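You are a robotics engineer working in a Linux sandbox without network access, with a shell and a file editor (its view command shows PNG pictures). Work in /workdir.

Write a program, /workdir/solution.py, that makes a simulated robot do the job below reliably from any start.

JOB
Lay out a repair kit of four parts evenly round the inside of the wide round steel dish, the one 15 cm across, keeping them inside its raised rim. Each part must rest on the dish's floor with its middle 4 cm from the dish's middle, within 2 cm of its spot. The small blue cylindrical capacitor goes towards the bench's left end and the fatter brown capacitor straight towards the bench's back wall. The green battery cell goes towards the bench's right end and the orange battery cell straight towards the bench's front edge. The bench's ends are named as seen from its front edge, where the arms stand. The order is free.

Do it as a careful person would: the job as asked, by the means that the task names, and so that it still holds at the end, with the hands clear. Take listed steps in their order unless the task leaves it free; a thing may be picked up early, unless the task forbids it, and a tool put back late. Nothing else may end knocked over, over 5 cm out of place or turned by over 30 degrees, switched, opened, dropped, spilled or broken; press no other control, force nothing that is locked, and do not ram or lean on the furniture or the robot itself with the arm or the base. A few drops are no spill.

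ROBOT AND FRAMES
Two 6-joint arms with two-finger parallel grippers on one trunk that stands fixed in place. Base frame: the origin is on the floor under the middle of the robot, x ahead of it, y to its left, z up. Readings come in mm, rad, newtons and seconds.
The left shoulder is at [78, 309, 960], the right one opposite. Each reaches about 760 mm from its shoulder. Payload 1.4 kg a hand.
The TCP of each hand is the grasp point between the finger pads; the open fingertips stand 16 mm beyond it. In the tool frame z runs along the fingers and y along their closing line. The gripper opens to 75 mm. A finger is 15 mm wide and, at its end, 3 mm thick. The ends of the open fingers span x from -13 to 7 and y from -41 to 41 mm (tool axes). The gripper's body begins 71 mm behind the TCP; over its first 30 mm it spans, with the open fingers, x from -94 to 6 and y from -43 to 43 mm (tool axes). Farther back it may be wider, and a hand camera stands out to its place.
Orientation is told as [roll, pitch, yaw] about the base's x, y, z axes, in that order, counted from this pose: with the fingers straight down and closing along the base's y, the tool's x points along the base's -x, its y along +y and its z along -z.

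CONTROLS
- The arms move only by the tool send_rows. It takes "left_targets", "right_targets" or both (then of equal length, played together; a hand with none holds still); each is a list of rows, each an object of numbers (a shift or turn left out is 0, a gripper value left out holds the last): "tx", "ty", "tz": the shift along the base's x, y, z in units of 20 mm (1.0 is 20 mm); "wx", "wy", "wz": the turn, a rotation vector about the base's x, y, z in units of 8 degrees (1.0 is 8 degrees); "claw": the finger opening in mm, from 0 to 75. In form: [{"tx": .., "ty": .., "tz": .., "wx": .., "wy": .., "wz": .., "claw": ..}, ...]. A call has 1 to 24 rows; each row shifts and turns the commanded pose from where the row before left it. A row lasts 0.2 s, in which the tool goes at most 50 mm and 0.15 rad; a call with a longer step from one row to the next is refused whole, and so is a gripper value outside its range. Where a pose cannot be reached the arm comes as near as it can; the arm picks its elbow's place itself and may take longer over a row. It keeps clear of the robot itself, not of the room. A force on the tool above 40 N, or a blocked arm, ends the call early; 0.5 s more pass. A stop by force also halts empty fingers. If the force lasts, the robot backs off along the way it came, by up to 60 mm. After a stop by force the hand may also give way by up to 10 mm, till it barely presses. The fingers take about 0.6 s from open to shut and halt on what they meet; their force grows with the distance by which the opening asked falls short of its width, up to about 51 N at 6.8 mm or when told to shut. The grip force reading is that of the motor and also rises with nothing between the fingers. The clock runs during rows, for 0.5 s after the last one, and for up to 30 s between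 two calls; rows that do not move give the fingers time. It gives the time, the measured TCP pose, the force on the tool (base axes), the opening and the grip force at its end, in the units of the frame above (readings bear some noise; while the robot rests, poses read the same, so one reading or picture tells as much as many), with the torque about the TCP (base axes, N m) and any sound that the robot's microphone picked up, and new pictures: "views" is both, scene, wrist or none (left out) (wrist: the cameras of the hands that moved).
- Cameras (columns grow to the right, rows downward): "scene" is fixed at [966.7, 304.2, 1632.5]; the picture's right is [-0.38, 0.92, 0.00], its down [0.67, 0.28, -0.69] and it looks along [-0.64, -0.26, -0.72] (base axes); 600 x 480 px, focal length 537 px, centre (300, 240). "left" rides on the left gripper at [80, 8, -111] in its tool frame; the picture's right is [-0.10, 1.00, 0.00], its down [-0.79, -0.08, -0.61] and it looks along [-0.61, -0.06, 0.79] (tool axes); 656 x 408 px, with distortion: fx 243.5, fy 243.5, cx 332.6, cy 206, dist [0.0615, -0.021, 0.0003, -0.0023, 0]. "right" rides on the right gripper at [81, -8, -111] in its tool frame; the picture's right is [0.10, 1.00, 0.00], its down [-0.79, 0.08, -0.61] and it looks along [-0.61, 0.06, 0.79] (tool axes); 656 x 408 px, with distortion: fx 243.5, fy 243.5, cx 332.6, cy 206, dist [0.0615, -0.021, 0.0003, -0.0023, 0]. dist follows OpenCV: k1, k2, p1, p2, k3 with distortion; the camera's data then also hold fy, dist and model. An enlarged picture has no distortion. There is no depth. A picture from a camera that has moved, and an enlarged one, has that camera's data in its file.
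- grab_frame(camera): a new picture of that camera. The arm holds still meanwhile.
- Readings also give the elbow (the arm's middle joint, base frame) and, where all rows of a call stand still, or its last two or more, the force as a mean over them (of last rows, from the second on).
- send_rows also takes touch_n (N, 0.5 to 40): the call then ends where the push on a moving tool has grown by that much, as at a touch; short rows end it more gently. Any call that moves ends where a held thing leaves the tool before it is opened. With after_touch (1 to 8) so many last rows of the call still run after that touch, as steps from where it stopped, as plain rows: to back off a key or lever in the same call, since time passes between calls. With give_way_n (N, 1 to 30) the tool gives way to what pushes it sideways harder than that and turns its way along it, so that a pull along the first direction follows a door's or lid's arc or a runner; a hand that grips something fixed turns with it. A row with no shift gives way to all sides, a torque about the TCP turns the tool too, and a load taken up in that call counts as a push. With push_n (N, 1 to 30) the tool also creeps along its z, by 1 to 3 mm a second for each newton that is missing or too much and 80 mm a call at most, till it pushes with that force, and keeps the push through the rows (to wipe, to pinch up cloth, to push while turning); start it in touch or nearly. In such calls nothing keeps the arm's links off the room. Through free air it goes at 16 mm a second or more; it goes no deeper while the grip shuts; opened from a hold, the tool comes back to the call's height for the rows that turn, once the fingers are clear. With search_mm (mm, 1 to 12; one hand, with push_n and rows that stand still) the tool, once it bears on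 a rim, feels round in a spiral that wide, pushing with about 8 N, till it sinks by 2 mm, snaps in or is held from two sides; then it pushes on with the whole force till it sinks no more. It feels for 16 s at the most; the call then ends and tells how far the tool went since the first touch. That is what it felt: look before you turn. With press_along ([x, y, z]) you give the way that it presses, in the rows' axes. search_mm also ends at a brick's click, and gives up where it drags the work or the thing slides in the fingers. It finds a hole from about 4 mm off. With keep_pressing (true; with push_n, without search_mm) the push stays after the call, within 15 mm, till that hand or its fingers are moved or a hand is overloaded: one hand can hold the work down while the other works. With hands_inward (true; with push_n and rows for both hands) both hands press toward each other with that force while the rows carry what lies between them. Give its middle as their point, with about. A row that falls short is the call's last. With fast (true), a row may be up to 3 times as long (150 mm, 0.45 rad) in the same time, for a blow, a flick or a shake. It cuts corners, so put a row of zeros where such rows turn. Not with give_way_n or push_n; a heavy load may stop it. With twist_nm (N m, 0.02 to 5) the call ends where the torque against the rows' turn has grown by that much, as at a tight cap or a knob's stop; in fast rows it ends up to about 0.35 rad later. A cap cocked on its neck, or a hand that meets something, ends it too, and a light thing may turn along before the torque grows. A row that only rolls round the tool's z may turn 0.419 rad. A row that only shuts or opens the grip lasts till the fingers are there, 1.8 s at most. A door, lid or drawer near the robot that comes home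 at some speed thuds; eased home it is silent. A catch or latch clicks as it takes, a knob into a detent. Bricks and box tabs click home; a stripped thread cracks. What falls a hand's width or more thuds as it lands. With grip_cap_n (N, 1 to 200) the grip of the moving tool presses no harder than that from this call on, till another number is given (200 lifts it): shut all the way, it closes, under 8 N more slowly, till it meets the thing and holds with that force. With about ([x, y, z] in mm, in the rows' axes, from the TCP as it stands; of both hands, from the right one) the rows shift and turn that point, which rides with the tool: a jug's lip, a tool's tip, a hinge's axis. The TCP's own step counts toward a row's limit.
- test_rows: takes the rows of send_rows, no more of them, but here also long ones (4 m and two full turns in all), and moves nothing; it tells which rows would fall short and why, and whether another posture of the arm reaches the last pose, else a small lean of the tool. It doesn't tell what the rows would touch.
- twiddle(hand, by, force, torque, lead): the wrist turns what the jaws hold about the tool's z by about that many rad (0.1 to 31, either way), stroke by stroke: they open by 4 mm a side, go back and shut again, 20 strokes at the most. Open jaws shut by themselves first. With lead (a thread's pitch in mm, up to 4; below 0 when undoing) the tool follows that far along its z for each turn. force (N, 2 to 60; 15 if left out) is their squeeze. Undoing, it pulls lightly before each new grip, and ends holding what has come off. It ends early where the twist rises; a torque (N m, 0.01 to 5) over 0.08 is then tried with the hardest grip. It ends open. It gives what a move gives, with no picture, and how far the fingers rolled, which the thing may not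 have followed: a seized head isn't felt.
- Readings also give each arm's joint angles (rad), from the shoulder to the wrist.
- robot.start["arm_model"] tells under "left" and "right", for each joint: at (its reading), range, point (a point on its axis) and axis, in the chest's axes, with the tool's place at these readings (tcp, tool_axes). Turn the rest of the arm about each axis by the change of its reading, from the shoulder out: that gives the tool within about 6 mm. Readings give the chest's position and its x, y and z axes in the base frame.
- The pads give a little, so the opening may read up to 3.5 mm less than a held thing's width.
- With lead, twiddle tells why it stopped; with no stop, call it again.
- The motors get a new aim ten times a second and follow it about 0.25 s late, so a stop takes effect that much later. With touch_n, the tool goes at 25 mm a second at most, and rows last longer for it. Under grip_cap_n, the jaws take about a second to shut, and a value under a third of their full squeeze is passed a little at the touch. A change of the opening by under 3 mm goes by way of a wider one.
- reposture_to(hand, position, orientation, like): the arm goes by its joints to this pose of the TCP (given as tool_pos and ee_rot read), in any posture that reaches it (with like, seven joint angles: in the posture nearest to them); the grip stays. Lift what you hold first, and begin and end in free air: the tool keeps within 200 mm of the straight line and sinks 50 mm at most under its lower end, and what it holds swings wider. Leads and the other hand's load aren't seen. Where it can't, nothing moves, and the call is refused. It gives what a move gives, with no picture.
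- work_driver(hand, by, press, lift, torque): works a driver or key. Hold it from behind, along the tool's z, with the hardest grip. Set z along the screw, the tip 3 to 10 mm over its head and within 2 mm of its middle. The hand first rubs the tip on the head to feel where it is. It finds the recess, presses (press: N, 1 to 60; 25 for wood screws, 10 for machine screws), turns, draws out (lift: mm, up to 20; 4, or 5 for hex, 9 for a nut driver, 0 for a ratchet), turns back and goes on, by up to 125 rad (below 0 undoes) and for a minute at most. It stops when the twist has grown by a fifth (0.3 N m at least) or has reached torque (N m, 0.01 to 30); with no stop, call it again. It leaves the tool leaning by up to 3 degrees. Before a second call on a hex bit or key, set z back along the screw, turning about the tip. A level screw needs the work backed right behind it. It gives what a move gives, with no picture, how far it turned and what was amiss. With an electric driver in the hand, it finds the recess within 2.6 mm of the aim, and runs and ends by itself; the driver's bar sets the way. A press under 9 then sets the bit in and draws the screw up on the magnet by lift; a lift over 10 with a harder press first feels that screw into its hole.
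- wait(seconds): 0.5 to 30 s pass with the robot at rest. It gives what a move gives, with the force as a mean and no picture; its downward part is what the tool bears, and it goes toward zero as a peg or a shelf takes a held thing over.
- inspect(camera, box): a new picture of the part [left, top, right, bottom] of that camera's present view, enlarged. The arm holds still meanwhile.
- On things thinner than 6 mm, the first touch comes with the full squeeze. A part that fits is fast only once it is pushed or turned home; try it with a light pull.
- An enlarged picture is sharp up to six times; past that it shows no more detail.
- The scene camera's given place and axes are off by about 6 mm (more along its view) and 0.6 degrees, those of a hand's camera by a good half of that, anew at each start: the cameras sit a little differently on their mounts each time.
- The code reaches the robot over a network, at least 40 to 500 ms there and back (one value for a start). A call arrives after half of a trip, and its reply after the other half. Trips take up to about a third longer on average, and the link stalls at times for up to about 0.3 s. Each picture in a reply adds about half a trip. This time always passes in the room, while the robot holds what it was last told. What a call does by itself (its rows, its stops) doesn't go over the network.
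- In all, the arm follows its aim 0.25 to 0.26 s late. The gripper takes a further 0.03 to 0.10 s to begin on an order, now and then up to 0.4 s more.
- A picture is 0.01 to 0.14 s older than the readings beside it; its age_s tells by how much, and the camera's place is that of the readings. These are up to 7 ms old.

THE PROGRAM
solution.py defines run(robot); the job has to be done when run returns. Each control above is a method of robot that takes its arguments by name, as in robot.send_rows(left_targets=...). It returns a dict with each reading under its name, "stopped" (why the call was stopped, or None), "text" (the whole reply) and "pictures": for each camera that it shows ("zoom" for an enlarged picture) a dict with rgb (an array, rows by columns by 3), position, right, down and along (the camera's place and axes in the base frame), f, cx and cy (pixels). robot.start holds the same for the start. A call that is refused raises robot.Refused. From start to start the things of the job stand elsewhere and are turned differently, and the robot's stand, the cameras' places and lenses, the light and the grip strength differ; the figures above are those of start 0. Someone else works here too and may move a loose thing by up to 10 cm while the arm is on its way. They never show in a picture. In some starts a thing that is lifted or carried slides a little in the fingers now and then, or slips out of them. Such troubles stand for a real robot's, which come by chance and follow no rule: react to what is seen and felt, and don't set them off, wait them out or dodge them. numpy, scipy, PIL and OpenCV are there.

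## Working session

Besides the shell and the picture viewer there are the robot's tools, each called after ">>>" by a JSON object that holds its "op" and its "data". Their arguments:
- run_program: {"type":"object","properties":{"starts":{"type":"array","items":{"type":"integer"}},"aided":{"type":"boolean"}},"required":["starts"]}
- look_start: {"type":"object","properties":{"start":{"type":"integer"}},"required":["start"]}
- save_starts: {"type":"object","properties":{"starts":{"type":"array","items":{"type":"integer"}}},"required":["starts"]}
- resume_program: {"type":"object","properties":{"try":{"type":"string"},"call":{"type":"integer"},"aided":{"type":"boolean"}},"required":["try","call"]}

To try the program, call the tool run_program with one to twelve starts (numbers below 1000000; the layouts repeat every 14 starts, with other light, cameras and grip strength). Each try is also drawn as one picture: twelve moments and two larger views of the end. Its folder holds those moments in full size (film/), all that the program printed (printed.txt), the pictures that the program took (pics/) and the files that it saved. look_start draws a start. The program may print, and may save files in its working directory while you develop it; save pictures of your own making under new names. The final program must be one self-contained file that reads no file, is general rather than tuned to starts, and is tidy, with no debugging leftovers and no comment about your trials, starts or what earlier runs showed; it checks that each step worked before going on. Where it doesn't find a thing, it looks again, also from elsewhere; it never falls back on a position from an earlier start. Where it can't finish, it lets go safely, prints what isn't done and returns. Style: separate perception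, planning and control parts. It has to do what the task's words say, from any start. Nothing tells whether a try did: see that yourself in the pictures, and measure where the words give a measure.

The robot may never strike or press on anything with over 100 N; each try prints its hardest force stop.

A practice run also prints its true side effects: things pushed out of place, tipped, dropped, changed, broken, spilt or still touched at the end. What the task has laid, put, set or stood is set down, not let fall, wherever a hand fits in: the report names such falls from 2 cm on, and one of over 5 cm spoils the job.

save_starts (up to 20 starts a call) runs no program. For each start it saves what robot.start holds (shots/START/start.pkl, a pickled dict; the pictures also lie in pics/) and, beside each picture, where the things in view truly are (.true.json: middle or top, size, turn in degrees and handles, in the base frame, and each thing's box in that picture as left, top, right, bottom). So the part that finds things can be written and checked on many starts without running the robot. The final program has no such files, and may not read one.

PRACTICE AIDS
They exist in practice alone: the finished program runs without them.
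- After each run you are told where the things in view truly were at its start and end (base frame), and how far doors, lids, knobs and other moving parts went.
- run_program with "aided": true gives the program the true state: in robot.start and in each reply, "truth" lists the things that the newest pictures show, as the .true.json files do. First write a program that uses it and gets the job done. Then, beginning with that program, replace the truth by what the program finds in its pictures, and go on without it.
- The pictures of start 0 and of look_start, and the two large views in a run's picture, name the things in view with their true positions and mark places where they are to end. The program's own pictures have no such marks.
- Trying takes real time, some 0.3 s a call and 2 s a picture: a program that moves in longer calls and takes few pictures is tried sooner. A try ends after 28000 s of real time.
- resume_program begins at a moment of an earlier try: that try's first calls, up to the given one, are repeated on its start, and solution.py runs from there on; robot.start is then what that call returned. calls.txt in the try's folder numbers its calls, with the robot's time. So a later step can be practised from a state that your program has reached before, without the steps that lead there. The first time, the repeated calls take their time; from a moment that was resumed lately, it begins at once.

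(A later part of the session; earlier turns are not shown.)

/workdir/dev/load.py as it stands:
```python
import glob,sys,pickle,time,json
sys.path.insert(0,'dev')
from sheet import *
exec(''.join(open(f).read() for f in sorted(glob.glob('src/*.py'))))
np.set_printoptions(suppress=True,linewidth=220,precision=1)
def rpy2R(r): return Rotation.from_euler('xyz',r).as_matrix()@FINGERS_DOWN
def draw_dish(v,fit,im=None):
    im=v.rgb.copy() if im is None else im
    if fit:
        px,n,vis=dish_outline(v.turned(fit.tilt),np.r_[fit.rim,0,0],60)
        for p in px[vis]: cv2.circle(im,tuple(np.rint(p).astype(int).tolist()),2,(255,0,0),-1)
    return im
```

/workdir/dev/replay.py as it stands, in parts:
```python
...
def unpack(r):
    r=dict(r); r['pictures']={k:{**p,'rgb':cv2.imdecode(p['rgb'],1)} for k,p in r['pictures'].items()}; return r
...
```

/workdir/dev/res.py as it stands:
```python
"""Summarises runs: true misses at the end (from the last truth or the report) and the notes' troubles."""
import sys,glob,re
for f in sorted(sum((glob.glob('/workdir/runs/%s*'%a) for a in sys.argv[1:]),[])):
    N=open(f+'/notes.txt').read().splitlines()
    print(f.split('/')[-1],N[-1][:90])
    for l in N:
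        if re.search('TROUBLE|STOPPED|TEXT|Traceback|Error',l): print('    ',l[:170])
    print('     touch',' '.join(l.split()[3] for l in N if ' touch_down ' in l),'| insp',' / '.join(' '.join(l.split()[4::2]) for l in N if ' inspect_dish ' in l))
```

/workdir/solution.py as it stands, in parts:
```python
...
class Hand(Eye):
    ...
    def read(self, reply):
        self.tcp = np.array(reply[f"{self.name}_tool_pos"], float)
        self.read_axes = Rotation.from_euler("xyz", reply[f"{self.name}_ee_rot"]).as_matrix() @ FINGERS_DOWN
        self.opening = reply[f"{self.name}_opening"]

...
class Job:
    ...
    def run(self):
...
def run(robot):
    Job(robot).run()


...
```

>>> {"op": "run_program", "data": {"starts": [3,4,5,6,8,11], "aided": true}}

```text
start 3: the program ran to its end; ended at 568 s after 349 calls; force stops 0; side effects: none; picture: runs/012_start3/film.png
truly, at the start (base frame, mm): capacitor middle [407.0, 216.0, 856.0], turned -90.0 degrees; steel parts dish middle [423.0, 85.0, 871.0], turned -90.0 degrees; capacitor middle [439.0, 278.0, 858.0], turned -90.0 degrees; battery cell middle [478.0, -306.0, 857.0], turned -90.0 degrees; battery cell middle [531.0, -289.0, 857.0], turned -90.0 degrees; blue wiping cloth middle [424.0, 778.0, 851.0]; windowed chip middle [603.0, 478.0, 859.0], turned -92.0 degrees; spare memory chip middle [602.0, 535.0, 858.0], turned -95.0 degrees; chip tray middle [622.0, 500.0, 854.0], turned -90.0 degrees; tester socket lever middle [635.0, 389.0, 901.0], turned to 0.0 degrees (shut 0.0, open 85.0); windowed chip middle [641.0, 478.0, 859.0], turned -87.0 degrees; spare memory chip middle [642.0, 535.0, 858.0], turned -86.0 degrees; test key middle [642.0, 330.0, 878.0], slid to -0.0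 (shut 0.0, open 2.0)
truly, at the end (base frame, mm): capacitor middle [422.0, 125.0, 870.0], turned 179.0 degrees; steel parts dish middle [423.0, 85.0, 871.0], turned -90.0 degrees; capacitor middle [460.0, 84.0, 872.0], turned 89.0 degrees; battery cell middle [423.0, 46.0, 871.0], turned 1.0 degrees; battery cell middle [383.0, 85.0, 871.0], turned -91.0 degrees; red test probe middle [584.0, -366.0, 856.0], turned -90.0 degrees; red banana plug middle [616.0, -345.0, 855.0], turned 63.0 degrees
truly, parts that move: tester socket lever turns from 0 (shut) to 85 (open) degrees: 0 at the start, 0 to 0 on the way, 0 at the end; test key slides from 0 (shut) to 2 (open) mm: -0 at the start, -0 to -0 on the way, -0 at the end; colour trimmer turns from 0 (shut) to 240 (open) degrees: 40 at the start, 40 to 40 on the way, 40 at the end
Trying anew: the blue capacitor slipped out of the fingers.
Trying anew: the green cell slipped out of the fingers.
All four parts lie on their spots.
calls 349 time 566.2 cpu 146

start 4: the program ran to its end; ended at 630 s after 384 calls; force stops 0; side effects: none; picture: runs/012_start4/film.png
truly, at the start (base frame, mm): capacitor middle [508.0, 259.0, 856.0], turned -90.0 degrees; steel parts dish middle [477.0, 76.0, 871.0], turned -90.0 degrees; capacitor middle [549.0, 244.0, 858.0], turned -90.0 degrees; battery cell middle [407.0, -265.0, 857.0], turned -90.0 degrees; battery cell middle [570.0, -247.0, 857.0], turned -90.0 degrees; windowed chip middle [653.0, 528.0, 859.0], turned -92.0 degrees; spare memory chip middle [652.0, 585.0, 858.0], turned -95.0 degrees; blue wiping cloth middle [474.0, 828.0, 851.0]
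truly, at the end (base frame, mm): capacitor middle [479.0, 116.0, 870.0], turned 11.0 degrees; steel parts dish middle [477.0, 76.0, 871.0], turned -90.0 degrees; capacitor middle [515.0, 74.0, 872.0], turned -81.0 degrees; battery cell middle [475.0, 37.0, 871.0], turned -170.0 degrees; battery cell middle [436.0, 81.0, 871.0], turned -101.0 degrees
truly, parts that move: colour trimmer turns from 0 (shut) to 240 (open) degrees: 40 at the start, 40 to 40 on the way, 40 at the end; test key slides from 0 (shut) to 2 (open) mm: -0 at the start, -0 to -0 on the way, -0 at the end; tester socket lever turns from 0 (shut) to 85 (open) degrees: 0 at the start, 0 to 0 on the way, 0 at the end; top tool cabinet drawer slides from 0 (shut) to 335 (open) mm: 0 at the start, 0 to 0 on the way, 0 at the end
Trying anew: the brown capacitor slipped out of the fingers.
Trying anew: the orange cell slipped out of the fingers.
All four parts lie on their spots.
calls 384 time 628.6 cpu 152

start 5: the program ran to its end; ended at 593 s after 368 calls; force stops 0; side effects: none; picture: runs/012_start5/film.png
truly, at the start (base frame, mm): capacitor middle [429.0, 237.0, 856.0], turned -90.0 degrees; steel parts dish middle [424.0, -63.0, 871.0], turned -90.0 degrees; capacitor middle [528.0, 190.0, 858.0], turned -90.0 degrees; battery cell middle [449.0, -330.0, 857.0], turned -90.0 degrees; battery cell middle [534.0, -316.0, 857.0], turned -90.0 degrees; red test probe middle [634.0, -366.0, 856.0], turned -90.0 degrees; red banana plug middle [666.0, -345.0, 855.0], turned 63.0 degrees
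truly, at the end (base frame, mm): capacitor middle [421.0, -22.0, 870.0], turned 180.0 degrees; steel parts dish middle [424.0, -63.0, 871.0], turned -90.0 degrees; capacitor middle [468.0, -69.0, 872.0], turned -70.0 degrees; battery cell middle [426.0, -102.0, 871.0], turned 168.0 degrees; battery cell middle [381.0, -67.0, 871.0], turned 101.0 degrees; red test probe middle [634.0, -366.0, 856.0], turned -90.0 degrees
truly, parts that move: test key slides from 0 (shut) to 2 (open) mm: -0 at the start, -0 to -0 on the way, -0 at the end; tester socket lever turns from 0 (shut) to 85 (open) degrees: 0 at the start, 0 to 0 on the way, 0 at the end; colour trimmer turns from 0 (shut) to 240 (open) degrees: 40 at the start, 40 to 40 on the way, 40 at the end
Trying anew: the blue capacitor slipped out of the fingers.
Trying anew: the orange cell slipped out of the fingers.
All four parts lie on their spots.
calls 368 time 591.5 cpu 145

start 6: the program ran to its end; ended at 1276 s after 743 calls; force stops 0; side effects: none; picture: runs/012_start6/film.png
truly, at the start (base frame, mm): capacitor middle [465.0, 205.0, 856.0], turned -90.0 degrees; steel parts dish middle [434.0, -14.0, 871.0], turned -90.0 degrees; capacitor middle [603.0, 193.0, 858.0], turned -90.0 degrees; battery cell middle [423.0, -374.0, 857.0], turned -90.0 degrees; battery cell middle [592.0, -359.0, 857.0], turned -90.0 degrees; blue wiping cloth middle [474.0, 728.0, 851.0]; windowed chip middle [653.0, 428.0, 859.0], turned -92.0 degrees; spare memory chip middle [652.0, 485.0, 858.0], turned -95.0 degrees; chip tray middle [672.0, 450.0, 854.0], turned -90.0 degrees; tester socket lever middle [685.0, 339.0, 901.0], turned to 0.0 degrees (shut 0.0, open 85.0); windowed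 chip middle [691.0, 428.0, 859.0], turned -87.0 degrees; flux brush middle [642.0, 650.0, 860.0], turned -86.0 degrees; spare memory chip middle [692.0, 485.0, 858.0], turned -86.0 degrees
truly, at the end (base frame, mm): capacitor middle [431.0, 27.0, 870.0], turned -179.0 degrees; steel parts dish middle [434.0, -14.0, 871.0], turned -90.0 degrees; capacitor middle [473.0, -14.0, 872.0], turned -89.0 degrees; battery cell middle [431.0, -53.0, 871.0], turned 0.0 degrees; battery cell middle [395.0, -12.0, 871.0], turned 90.0 degrees; blue wiping cloth middle [474.0, 728.0, 851.0]; red test probe middle [634.0, -416.0, 856.0], turned -90.0 degrees
truly, parts that move: tester socket lever turns from 0 (shut) to 85 (open) degrees: 0 at the start, 0 to 0 on the way, 0 at the end; colour trimmer turns from 0 (shut) to 240 (open) degrees: 40 at the start, 40 to 40 on the way, 40 at the end; test key slides from 0 (shut) to 2 (open) mm: -0 at the start, -0 to -0 on the way, -0 at the end; eraser timer dial turns from 0 (shut) to 270 (open) degrees: 0 at the start, 0 to 0 on the way, 0 at the end
Trying anew: no camera finds the green cell.
Trying anew: no camera finds the green cell.
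Trying anew: no camera finds the green cell.
Trying anew: no camera finds the green cell.
Trying anew: no camera finds the green cell.
Trying anew: no camera finds the green cell.
Trying anew: no camera finds the green cell.
Trying anew: no camera finds the green cell.
Trying anew: no camera finds the green cell.
All four parts lie on their spots.
calls 743 time 1274.6 cpu 225

start 8: the program ran to its end; ended at 523 s after 356 calls; force stops 0; side effects: none; picture: runs/012_start8/film.png
truly, at the start (base frame, mm): capacitor middle [431.0, 293.0, 856.0], turned -90.0 degrees; steel parts dish middle [494.0, 18.0, 871.0], turned -90.0 degrees; capacitor middle [492.0, 316.0, 858.0], turned -90.0 degrees; battery cell middle [499.0, -278.0, 857.0], turned -90.0 degrees; battery cell middle [602.0, -263.0, 857.0], turned -90.0 degrees
truly, at the end (base frame, mm): capacitor middle [494.0, 57.0, 870.0], turned 177.0 degrees; steel parts dish middle [494.0, 18.0, 871.0], turned -90.0 degrees; capacitor middle [539.0, 8.0, 872.0], turned -73.0 degrees; battery cell middle [493.0, -23.0, 871.0], turned 168.0 degrees; battery cell middle [453.0, 18.0, 871.0], turned 92.0 degrees; red test probe middle [634.0, -366.0, 856.0], turned -90.0 degrees
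truly, parts that move: test key slides from 0 (shut) to 2 (open) mm: -0 at the start, -0 to -0 on the way, -0 at the end; tester socket lever turns from 0 (shut) to 85 (open) degrees: 0 at the start, 0 to 0 on the way, 0 at the end; colour trimmer turns from 0 (shut) to 240 (open) degrees: 40 at the start, 40 to 40 on the way, 40 at the end
All four parts lie on their spots.
calls 356 time 522.3 cpu 139

start 11: the program ran to its end; ended at 1597 s after 1083 calls; force stops 0; side effects: capacitor on the floor; capacitor was dropped, not set down; picture: runs/012_start11/film.png
truly, at the start (base frame, mm): capacitor middle [441.0, 247.0, 856.0], turned -90.0 degrees; steel parts dish middle [486.0, -29.0, 871.0], turned -90.0 degrees; capacitor middle [548.0, 196.0, 858.0], turned -90.0 degrees; battery cell middle [526.0, -332.0, 857.0], turned -90.0 degrees; battery cell middle [632.0, -323.0, 857.0], turned -90.0 degrees; blue wiping cloth middle [524.0, 728.0, 851.0]
truly, at the end (base frame, mm): steel parts dish middle [486.0, -29.0, 871.0], turned -90.0 degrees; capacitor middle [526.0, -28.0, 872.0], turned 82.0 degrees; battery cell middle [488.0, -70.0, 871.0], turned -10.0 degrees; battery cell middle [444.0, -33.0, 871.0], turned 92.0 degrees; blue wiping cloth middle [524.0, 728.0, 851.0]
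truly, parts that move: test key slides from 0 (shut) to 2 (open) mm: -0 at the start, -0 to -0 on the way, -0 at the end; colour trimmer turns from 0 (shut) to 240 (open) degrees: 40 at the start, 40 to 40 on the way, 40 at the end; tester socket lever turns from 0 (shut) to 85 (open) degrees: 0 at the start, 0 to 0 on the way, 0 at the end; eraser timer dial turns from 0 (shut) to 270 (open) degrees: 0 at the start, 0 to 0 on the way, 0 at the end
Trying anew: the blue capacitor slipped out of the fingers.
Trying anew: the left hand doesn't get over the brown capacitor's spot.
Trying anew: the green cell slipped out of the fingers.
Trying anew: no camera finds the blue capacitor.
Trying anew: no camera finds the blue capacitor.
Trying anew: no camera finds the blue capacitor.
Trying anew: no camera finds the blue capacitor.
Trying anew: no camera finds the blue capacitor.
Trying anew: no camera finds the blue capacitor.
Trying anew: no camera finds the blue capacitor.
Trying anew: no camera finds the blue capacitor.
Trying anew: no camera finds the blue capacitor.
Trying anew: no camera finds the blue capacitor.
Trying anew: no camera finds the blue capacitor.
Trying anew: no camera finds the blue capacitor.
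Trying anew: no camera finds the blue capacitor.
Trying anew: no camera finds the blue capacitor.
Trying anew: no camera finds the blue capacitor.
Trying anew: no camera finds the blue capacitor.
Not done: the blue capacitor isn't found.
calls 1083 time 1597.0 cpu 268
```

```bash
cd /workdir && python dev/res.py 012 | cut -c1-220 | grep -v "no camera"; grep -n -B6 -A8 "INJECT mid" runs/012_start11/notes.txt | cut -c1-170; cat dev/tr.py; grep -n -B16 -A10 "get over" runs/012_start11/notes.txt | cut -c1-170
```

```text
012_start11 1083 t1597 survey  blu inf bro 3 gre 1 ora 4
     40 t67 TEXT left hand out of reach, approached as far as the arm can: row 7 (row 7: joint 4, 6 at its end (1 is at the shoulder); short by 7.0 mm and 0.0 rad)
     41 t70 TEXT heard: thud, thud
     42 t75 recover  TROUBLE the blue capacitor slipped out of the fingers
     115 t176 recover  TROUBLE the left hand doesn't get over the brown capacitor's spot
     220 t332 recover  TROUBLE the green cell slipped out of the fingers
     touch -3.29 -2.45 6.65 2.54 -0.36 -5.61 3.59 -1.72 1.78 0.44 | insp inf 230 269 351 / inf 144 269 351 / inf 3 269 351 / inf 3 8 351 / inf 2 8 4 / inf 3 3 5 / inf 3 1 3 / inf 3 1 3 / inf 2 0 3 / inf 3 1 3 / inf 3 1 3
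012_start3 349 t566 survey  blu 1 bro 4 gre 1 ora 1
     40 t76 recover  TROUBLE the blue capacitor slipped out of the fingers
     204 t336 recover  TROUBLE the green cell slipped out of the fingers
     242 t406 TEXT right hand out of reach, approached as far as the arm can: row 2 (row 2: joint 4 at its end (1 is at the shoulder); short by 6.0 mm and 0.0 rad)
     touch 0.61 -0.91 0.24 -0.22 -0.23 -3.35 1.73 0.02 2.31 3.03 | insp 148 198 354 401 / 148 6 354 401 / 0 5 354 400 / 1 5 175 401 / 1 5 175 1 / 1 6 1 1 / 1 4 1 1
012_start4 384 t629 survey  blu 1 bro 1 gre 1 ora 5
     102 t170 recover  TROUBLE the brown capacitor slipped out of the fingers
     286 t475 recover  TROUBLE the orange cell slipped out of the fingers
     touch -1.51 -0.19 0.77 1.77 -2.36 -3.10 1.06 3.21 2.52 -1.67 -1.92 | insp 1 176 311 350 / 1 108 310 350 / 2 1 310 350 / 0 1 2 350 / 1 2 1 9 / 2 2 0 4 / 1 1 1 5
012_start5 368 t592 survey  blu 2 bro 5 gre 3 ora 4
     45 t85 recover  TROUBLE the blue capacitor slipped out of the fingers
     275 t445 recover  TROUBLE the orange cell slipped out of the fingers
     touch 0.90 1.47 -0.85 -2.50 -0.39 -3.00 1.81 1.67 -5.12 -1.43 | insp 7 264 231 296 / 2 264 231 296 / 1 5 231 296 / 2 5 4 296 / 3 7 5 290 / 2 5 3 4 / 2 5 3 4
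012_start6 743 t1275 survey  blu 2 bro 3 gre 3 ora 3
     touch -5.65 -0.51 0.68 0.29 -0.85 -0.63 1.57 1.56 | insp 1 245 inf 396 / 1 3 inf 395 / 2 4 inf 3 / 2 3 inf 3 / 2 3 inf 4 / 2 4 inf 4 / 2 4 inf 4 / 2 4 inf 4 / 2 4 inf 4 / 2 3 inf 4 / 2 3 inf 3 / 2 5 inf 4 / 2 3 3 3 
012_start8 356 t522 survey  blu 4 bro 10 gre 2 ora 1
     touch -3.21 2.65 -1.55 0.14 -3.20 1.49 -0.19 1.97 2.60 -0.91 | insp 2 315 245 309 / 1 305 256 317 / 2 6 256 317 / 4 8 22 317 / 3 8 2 317 / 4 9 1 2 / 4 10 2 1
19-22 t45 recognise_part <blu [446.4 255.4 860.1] ax[0.03, -1.0, -0.0] m1.65 1> 
20-33 t57 touch_down -3.29 8.50 | left [446.3 249.7 868. ] [-88.   1.  26.] o29.0
21-34 t57 recognise_part <blu [446.  255.1 856.6] ax[0.03, -1.0, -0.0] m1.66 1> 
22-35 t60 grip  | left [450.1 249.7 867.9] [-88.   2.  26.] o11.3
23-37 t62 lift_off  | left [447.2 249.9 884.2] [-88.  -0.  26.] o11.2
24-39 t65 rise  | left [447.9 250.  933.4] [-88.  -1.  27.] o11.2
25:39 t65 INJECT mid blue capacitor
26-40 t67 TEXT left hand out of reach, approached as far as the arm can: row 7 (row 7: joint 4, 6 at its end (1 is at the shoulder); short by 7.0 mm and 0.0 rad)
27-40 t67 travel  | left [407.2 168.7 935.2] [-89.  -1.  26.] o11.2
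28-41 t70 TEXT heard: thud, thud
29-42 t75 rise  | left [486.7  23.2 933.8] [170.  -0.  26.] o0.1
30-42 t75 rise  | right [ 222.2 -434.7 1014.1] [140.   0.   9.] o75.1
31-42 t75 recover  TROUBLE the blue capacitor slipped out of the fingers
32-43 t80 travel  | left [ 223.4  448.8 1014.7] [-141.    0.   10.] o0.1
33-44 t80 find_dish <dish [499.5 -25.1 895.7] tilt[ 0.  0. -0.] s0.92> 
exec(open('dev/lg.py').read().split("if __name__=='__main__':\n    if sys")[0])
s,L=log(sys.argv[1]); a,b=int(sys.argv[2]),int(sys.argv[3]); last=None
for i,(n,kw,r) in enumerate(L,1):
    if not a<=i<=b: continue
    o=' | '.join('%s%d %s y%.0f t%s'%(t['name'][:3],t['size'][0],np.array(t['centre']).astype(int).tolist(),t['yaw'],t.get('tilt')) for t in r.get('truth',[]) if t['name'] in('capacitor','battery cell') or 'dish' in t['name'])
    if o!=last and o: print(i,n[:4],o); last=o
57-86 t140 find_dish <dish [485.8 -33.6 894.3] tilt[ 0.6  0.2 -0. ] s0.92> 
58-87 t142 travel  | left [514.6  -7.5 927.3] [109.  -8.  31.] o14.4
59-92 t146 find_dish <dish [485.7 -33.9 894.3] tilt[-0.3 -0.1 -0. ] s0.84> 
60-93 t148 travel  | left [514.1  -7.4 927.4] [109.  -8.  32.] o14.3
61-96 t150 find_dish <dish [485.6 -33.8 894.5] tilt[ 0.4  0.1 -0. ] s0.89> 
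62-97 t152 travel  | left [514.1  -7.6 927.4] [109.  -8.  31.] o14.3
63-100 t154 find_dish <dish [485.6 -33.9 894.4] tilt[ 0.  0. -0.] s0.93> 
64-100 t154 rise  | left [514.1  -7.6 927.2] [109.  -8.  31.] o14.3
65-102 t161 travel  | left [485.4 101.8 924.2] [-136.    1.   31.] o14.3
66-103 t163 lower  | left [486.7  96.1 892.9] [-135.    0.   32.] o14.3
67-110 t169 touch_down 6.65 7.50 | left [485.6  94.9 871.9] [-135.    0.   33.] o14.3
68-113 t172 release  | left [485.4  94.8 871.5] [-135.    0.   33.] o25.5
69-114 t174 lift_off  | left [486.4  94.9 885.9] [-135.   -0.   32.] o25.5
70-115 t176 rise  | left [485.   95.3 927.4] [-135.   -1.   32.] o25.5
71-115 t176 rise  | left [485.   95.3 927.4] [-135.   -1.   32.] o25.5
72-115 t176 rise  | right [ 223.6 -436.9 1014.4] [140.   0.  10.] o60.0
73:115 t176 recover  TROUBLE the left hand doesn't get over the brown capacitor's spot
74-116 t180 travel  | left [ 224.8  448.2 1018.3] [-140.    0.   10.] o25.5
75-117 t180 find_dish <dish [499.8 -24.5 896.2] tilt[ 0.  0. -0.] s0.93> 
76-118 t180 find_dish <dish [493.4 -35.8 886.7] tilt[ 0.  0. -0.] s0.91> 
77-119 t180 recognise_part <bro [500.5 100.6 852.4] ax[0.69, 0.72, 0.0] m1.66 1> 
78-120 t180 recognise_part <gre [ 532.  -337.7  851.8] ax[-0.0, -1.0, -0.0] m1.88 1> 
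79-121 t180 recognise_part <ora [ 638.  -330.1  851.8] ax[-0.0, -1.0, -0.0] m1.86 1> 
80-122 t192 travel  | right [461.4 -44.5 989.8] [-147.   -0.   20.] o60.0
81-125 t194 find_dish <dish [485.3 -25.8 896.4] tilt[ 0.2 -0.  -0. ] s0.91> 
82-128 t197 inspect_dish  blu inf bro 144 gre 269 ora 351
83-129 t202 travel  | right [ 224.6 -435.1 1014.2] [140.   0.  10.] o60.0
```

```bash
cd /workdir && python dev/tr.py 012_start11 36 48; sed -n 46,58p runs/012_start11/notes.txt | cut -c1-150; python dev/lg.py rows 012_start11 82 100 | cut -c1-150; sed -n '/INJECT/,+3p' runs/012_start{3,4,5}/notes.txt | cut -c1-130; ls runs/012_start11/film
```

```text
36 send cap43 [446, 247, 863] y-89 t2 | ste150 [486, -29, 871] y-90 t0 | cap49 [548, 196, 858] y-90 t0 | bat50 [526, -332, 857] y-90 t0 | bat50 [632, -323, 857] y-90 t0
37 send cap43 [446, 247, 872] y-89 t2 | ste150 [486, -29, 871] y-90 t0 | cap49 [548, 196, 858] y-90 t0 | bat50 [526, -332, 857] y-90 t0 | bat50 [632, -323, 857] y-90 t0
38 send cap43 [446, 247, 914] y-89 t3 | ste150 [486, -29, 871] y-90 t0 | cap49 [548, 196, 858] y-90 t0 | bat50 [526, -332, 857] y-90 t0 | bat50 [632, -323, 857] y-90 t0
39 send cap43 [446, 246, 920] y-89 t3 | ste150 [486, -29, 871] y-90 t0 | cap49 [548, 196, 858] y-90 t0 | bat50 [526, -332, 857] y-90 t0 | bat50 [632, -323, 857] y-90 t0
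40 send cap43 [405, 166, 922] y-90 t3 | ste150 [486, -29, 871] y-90 t0 | cap49 [548, 196, 858] y-90 t0 | bat50 [526, -332, 857] y-90 t0 | bat50 [632, -323, 857] y-90 t0
41 send cap43 [188, 207, 6] y-93 t45 | ste150 [486, -29, 871] y-90 t0 | cap49 [548, 196, 858] y-90 t0 | bat50 [526, -332, 857] y-90 t0 | bat50 [632, -323, 857] y-90 t0
64 t112 calibrate_twist  | left [542.9 240.4 938.2] [84. -7. 32.] o31.8
65 t112 recognise_part <bro [545.7 210.5 858.2] ax[0.0, -1.0, -0.0] m1.80 1> 
65 t112 approach <side -1 lean 32 True <pose [545.2 217.  868.2] [90. -3. 32.] o32 c0.1>> 
66 t116 lower  | left [544.4 214.6 893.6] [89. -3. 33.] o31.8
67 t116 recognise_part <bro [546.5 209.2 858.2] ax[0.01, -1.0, -0.0] m1.70 0> 
77 t127 touch_down -2.45 7.90 | left [547.5 214.3 865.7] [89. -4. 33.] o31.9
78 t127 recognise_part <bro [546.8 205.  855.1] ax[-0.01, -1.0, -0.0] m1.21 0> 
79 t130 grip  | left [544.4 214.2 864.9] [90. -3. 33.] o14.4
81 t133 lift_off  | left [545.1 213.7 879. ] [90. -2. 33.] o14.4
82 t135 rise  | left [543.9 213.7 935.3] [90. -3. 33.] o14.4
83 t138 travel  | left [514.9  -6.  932.6] [110.  -8.  32.] o14.4
86 t140 find_dish <dish [485.8 -33.6 894.3] tilt[ 0.6  0.2 -0. ] s0.92> 
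87 t142 travel  | left [514.6  -7.5 927.3] [109.  -8.  31.] o14.4
82 t 135.1 l 6 cmd [-2.1  0.  53.9  0.   0.   0. ] moved [-1.2  0.  56.3] at [543.9 213.7 935.3] F [-0.4, -0.2, -1.0] o 14.4 20.4  
83 t 138.4 l 14 cmd [ -29.4 -222.    -6.     1.3   -5.4   20.3] moved [ -29.  -219.7   -2.7] at [514.9  -6.  932.6] F [2.2, -0.7, 0.9] o 14.4 20.7  
84 grab_frame {'camera': 'left'}
85 wait {'seconds': 1.0}
86 grab_frame {'camera': 'left'}
87 t 142.3 l 2 cmd [-1.2 -1.3 -1.5 -0.6 -0.2 -0. ] moved [-0.3 -1.5 -5.3] at [514.6  -7.5 927.3] F [4.0, -0.7, 1.3] o 14.4 20.9  
88 grab_frame {'camera': 'left'}
89 wait {'seconds': 1.0}
90 grab_frame {'camera': 'left'}
91 wait {'seconds': 1.0}
92 grab_frame {'camera': 'left'}
93 t 147.9 l 2 cmd [-0.  -0.3 -0.   0.3  0.1  0. ] moved [-0.5  0.1  0.1] at [514.1  -7.4 927.4] F [-1.5, 1.7, -0.2] o 14.3 22.6  
94 grab_frame {'camera': 'left'}
95 wait {'seconds': 1.0}
96 grab_frame {'camera': 'left'}
97 t 152.1 l 2 cmd [-0.2  0.1  0.1 -0.4 -0.1 -0. ] moved [ 0.  -0.2  0. ] at [514.1  -7.6 927.4] F [-1.2, 1.0, -1.1] o 14.3 22.4  
98 grab_frame {'camera': 'left'}
99 wait {'seconds': 1.0}
100 grab_frame {'camera': 'left'}
38 t68 INJECT start blue capacitor
40 t76 rise  | left [430.1 130.5 924.9] [-179.   -0.   26.] o0.0
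40 t76 rise  | right [ 222.  -435.3 1013.8] [140.   0.  10.] o74.9
40 t76 recover  TROUBLE the blue capacitor slipped out of the fingers
201 t326 INJECT mid green cell
202 t329 travel  | right [ 447.8 -128.8  930.4] [-89.  -1.  27.] o13.1
204 t336 rise  | left [ 226.7  437.3 1013.3] [-140.    0.   10.] o59.9
204 t336 rise  | right [410.   59.4 939.4] [170.  -0.  26.] o0.1
99 t163 INJECT mid brown capacitor
100 t165 travel  | left [526.7 168.6 932.3] [90. -4. 26.] o14.7
102 t170 rise  | left [513.1  85.3 933.9] [100.  -4.  26.] o0.0
102 t170 rise  | right [ 222.6 -435.6 1014.5] [140.   0.  10.] o74.8
283 t467 INJECT dish orange cell
285 t473 rise  | left [ 225.3  437.7 1021. ] [-140.   -0.   10.] o59.4
286 t475 rise  | right [432.   75.3 933. ] [-100.   -4.   32.] o0.0
286 t475 recover  TROUBLE the orange cell slipped out of the fingers
41 t76 INJECT dish blue capacitor
45 t85 rise  | left [434.3 -16.6 930.2] [170.  -0.  26.] o0.2
45 t85 rise  | right [ 222.1 -437.8 1014. ] [140.   0.  10.] o75.2
45 t85 recover  TROUBLE the blue capacitor slipped out of the fingers
273 t437 INJECT start orange cell
275 t445 rise  | left [ 224.6  436.9 1015.9] [-140.    0.   10.] o60.5
275 t445 rise  | right [383.7 -58.9 934.9] [-90.  -1.  26.] o0.0
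275 t445 recover  TROUBLE the orange cell slipped out of the fingers
00_0s.png
01_164s.png
02_363s.png
03_664s.png
04_868s.png
05_1001s.png
06_1135s.png
07_1242s.png
08_1377s.png
09_1510s.png
10_1534s.png
11_1597s.png
```

View /workdir/runs/012_start11/film.png

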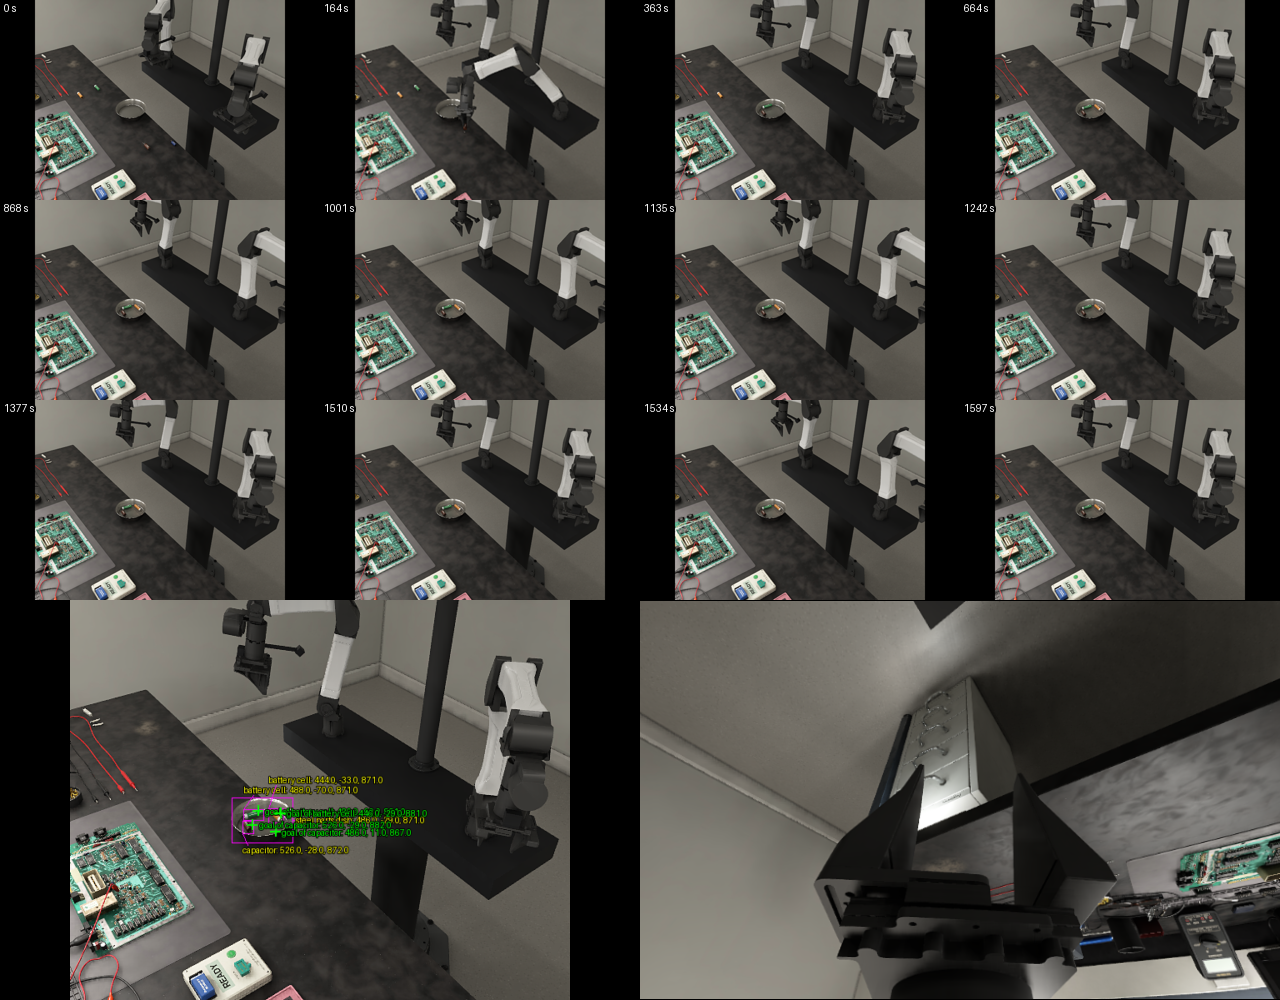

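```bash
cd /workdir && cat > dev/rp.py <<'EOF'
"""Replays a run with its own solution.py (hooks included) and lets a snippet patch it: rp.py RUN last_call snippet"""
import sys,pickle,types,numpy as np,os,tempfile
sys.path.insert(0,'/workdir/dev')
from replay import unpack
folder='/workdir/runs/'+sys.argv[1]; s,L=pickle.load(open(folder+'/log.pkl','rb'))
m=types.ModuleType('sol'); sys.modules['sol']=m; exec(open(folder+'/solution.py').read(),m.__dict__)
class R:
    start=unpack(s); i=0
    class Refused(Exception): pass
    def __getattr__(self,n):
        def f(**kw):
            if R.i>=int(sys.argv[2]): sys.stdout.flush(); os._exit(0)
            nm,k,r=L[R.i]; assert nm==n,(nm,n,R.i); R.i+=1; return unpack(r)
        return f
m.R=R; exec(sys.argv[3],m.__dict__); os.chdir(tempfile.mkdtemp()); m.run(R())
EOF
python dev/rp.py 012_start11 100 "
_t=Hand.travel
def t(h,tcp,axes,*a,**k):
    _t(h,tcp,axes,*a,**k)
    if h.held and R.i>80: print(R.i,'want',tcp,_ang(axes),'aim',h.aim,'at',h.tcp,_ang(h.axes),'margin',h.margin(tcp,axes),h.margin(tcp+UP*15,axes),h.held.centre)
Hand.travel=t
_p=plan_placing
def plan_placing(h,l,held,now=None):
    p=_p(h,l,held,now)
    if now is not None: print('  plan',_fmt(p),h.off_line(p),np.linalg.norm(turn_between(h.axes,p.axes)))
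    return p
"; cat > dev/an39.py <<'EOF'
"""How far commanded travels bow away from the straight line while holding."""
import pickle,glob,sys,numpy as np
for f in sorted(sum((glob.glob('/workdir/runs/%s*/log.pkl'%a) for a in sys.argv[1:]),[])):
    s,L=pickle.load(open(f,'rb')); out=[]
    for i,(n,kw,r) in enumerate(L,1):
        if n!='send_rows': continue
        side='left' if 'left_targets' in kw else 'right'; R=kw[side+'_targets']
        if len(R)<8 or not 9<r[side+'_opening']<16: continue
        P=np.cumsum([[x.get(k,0)*20 for k in('tx','ty')] for x in R],0); d=P[-1]/max(np.linalg.norm(P[-1]),1e-6)
        out.append('%.0f'%np.abs(P@[-d[1],d[0]]).max())
    print(f.split('/')[-2],out)
EOF
python dev/an39.py 010 011 012
```

```text
Trying anew: the blue capacitor slipped out of the fingers.
83 want [514.7 -20.3 928.3] [110.  -8.  32.] aim [514.7 -20.3 928.3] at [514.9  -6.  932.6] [110.  -8.  32.] margin 30.064301217213995 23.842089455916607 [-2.5  0.  13.4]
  plan <pose [519.1 -19.5 884.8] [110.  -8.  32.] o26 c1.0> (np.float64(47.486598429707215), array([ -1.9, -15.6,   0. ])) 0.01635268283137573
87 want [513.6 -21.5 926.8] [110.  -8.  32.] aim [513.6 -21.5 926.8] at [514.6  -7.5 927.3] [109.  -8.  31.] margin 33.219767818354796 27.03259836774322 [-2.5  0.  13.4]
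  plan <pose [519.1 -19.8 884.8] [110.  -8.  32.] o26 c1.1> (np.float64(42.49198331779996), array([ -0.7, -14.6,   0. ])) 0.010277211754569887
93 want [513.6 -21.9 926.8] [110.  -8.  32.] aim [513.6 -21.9 926.8] at [514.1  -7.4 927.4] [109.  -8.  32.] margin 31.775267973007146 25.590806542011478 [-2.5  0.  13.4]
  plan <pose [519.  -19.7 885. ] [110.  -8.  32.] o26 c1.0> (np.float64(42.44912679067261), array([ -0.7, -14.3,   0. ])) 0.01624892446710812
97 want [513.4 -21.8 927. ] [110.  -8.  32.] aim [513.4 -21.8 927. ] at [514.1  -7.6 927.4] [109.  -8.  31.] margin 33.36485342480353 27.174041483457586 [-2.5  0.  13.4]
  plan <pose [519.  -19.8 884.9] [110.  -8.  32.] o26 c1.0> (np.float64(42.290732355425575), array([ -0.7, -14.2,   0. ])) 0.01665449386837482
Trying anew: the left hand doesn't get over the brown capacitor's spot.
010_start11 ['0', '0', '0', '0', '0']
010_start12 ['0', '0', '0', '0', '0']
010_start13 ['0', '0', '0', '0']
010_start3 ['0', '0', '0', '0', '0']
010_start8 ['0', '0', '0', '0']
010_start9 ['0', '0', '0', '0', '0', '0', '0']
011_start20 ['0', '0', '0', '0', '0']
011_start21 ['0', '0', '0', '0', '0']
011_start22 ['0', '0', '0', '0']
011_start24 ['0', '0', '0', '0']
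011_start26 ['0', '0', '0', '0', '0']
011_start28 ['0', '0', '0', '0', '0', '0']
011_start29 ['0', '0', '0', '0', '0']
011_start30 ['0', '0', '0', '0', '0']
012_start11 ['13', '0', '0', '0', '0', '0', '0']
012_start3 ['0', '0', '0', '0', '11', '0']
012_start4 ['0', '0', '0', '0']
012_start5 ['0', '0', '0', '0', '0']
012_start6 ['0', '0', '0', '0', '0']
012_start8 ['0', '0', '0', '0', '0']
```

```bash
cd /workdir && grep -n -B22 -m1 "no camera" runs/012_start6/notes.txt | cut -c1-150; python - <<'EOF'
import pickle
s,L=pickle.load(open('/workdir/runs/012_start6/log.pkl','rb'))
print([(i,n[:4],kw.get('camera','')[:1]) for i,(n,kw,r) in enumerate(L,1) if 205<i<260 and n in('grab_frame','inspect')])
EOF
```

```text
100-198 t321 recognise_part  
101-199 t321 recognise_part <ora [399.1 -19.9 870.6] ax[-0.01, 1.0, 0.0] m1.69 1> 
102-199 t321 inspect_dish  blu 2 bro 4 gre inf ora 3
103-200 t335 travel  | right [ 222.8 -437.1 1015. ] [140.   0.  10.] o60.3
104-201 t335 find_dish <dish [432.   -7.2 897. ] tilt[-0. -0. -0.] s0.95> 
105-202 t335 find_dish <dish [427.   -9.9 891.7] tilt[-0. -0. -0.] s0.95> 
106-202 t335 survey  blu 2 bro 4 gre inf ora 3
107-203 t341 travel  | left [  80.8  512.4 1015.9] [-95.   0.  10.] o60.4
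108-204 t344 travel  | right [  78.4 -510.3 1014.3] [95.  0. 10.] o60.3
109-207 t352 travel  | left [ 462.9   85.8 1002.2] [152.   0.  21.] o60.4
110-211 t358 travel  | left [461.  262.3 997. ] [175.  -0.  19.] o60.4
111-215 t360 recognise_part  
112-216 t366 travel  | left [ 460.7  438.6 1005.4] [-161.   -0.   20.] o60.4
113-220 t372 travel  | left [ 227.5  440.7 1015.7] [-140.    0.   10.] o60.4
114-222 t379 travel  | right [ 462.4  -86.3 1004.1] [-152.   -0.   20.] o60.3
115-226 t385 travel  | right [ 460.5 -261.   997.6] [-175.   -0.   19.] o60.3
116-230 t387 recognise_part  
117-231 t387 recognise_part  
118-232 t396 travel  | right [ 460.5 -437.5 1004.9] [161.   0.  20.] o60.3
119-236 t401 travel  | right [ 225.5 -440.2 1015.5] [140.  -0.  10.] o60.3
120-236 t401 rise  | left [ 227.5  440.7 1015.7] [-140.    0.   10.] o60.4
121-236 t401 rise  | right [ 225.5 -440.2 1015.5] [140.  -0.  10.] o60.3
122:236 t401 recover  TROUBLE no camera finds the green cell
[(208, 'grab', 'l'), (210, 'grab', 'l'), (212, 'grab', 'l'), (214, 'grab', 'l'), (215, 'insp', 'l'), (217, 'grab', 'l'), (219, 'grab', 'l'), (223, 'grab', 'r'), (225, 'grab', 'r'), (227, 'grab', 'r'), (229, 'grab', 'r'), (230, 'insp', 'r'), (231, 'insp', 'r'), (233, 'grab', 'r'), (235, 'grab', 'r'), (237, 'grab', 's'), (238, 'insp', 's'), (240, 'grab', 'r'), (242, 'grab', 'r'), (243, 'grab', 'r'), (245, 'grab', 'r'), (246, 'insp', 'r'), (247, 'insp', 'r'), (248, 'insp', 'r'), (250, 'grab', 's'), (253, 'grab', 's'), (256, 'grab', 'l'), (258, 'grab', 'l')]
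```

```bash
cd /workdir && python dev/lg.py pics 012_start6 210 214 219 225 229 230 231 235 205
```

```text
(no output)
```

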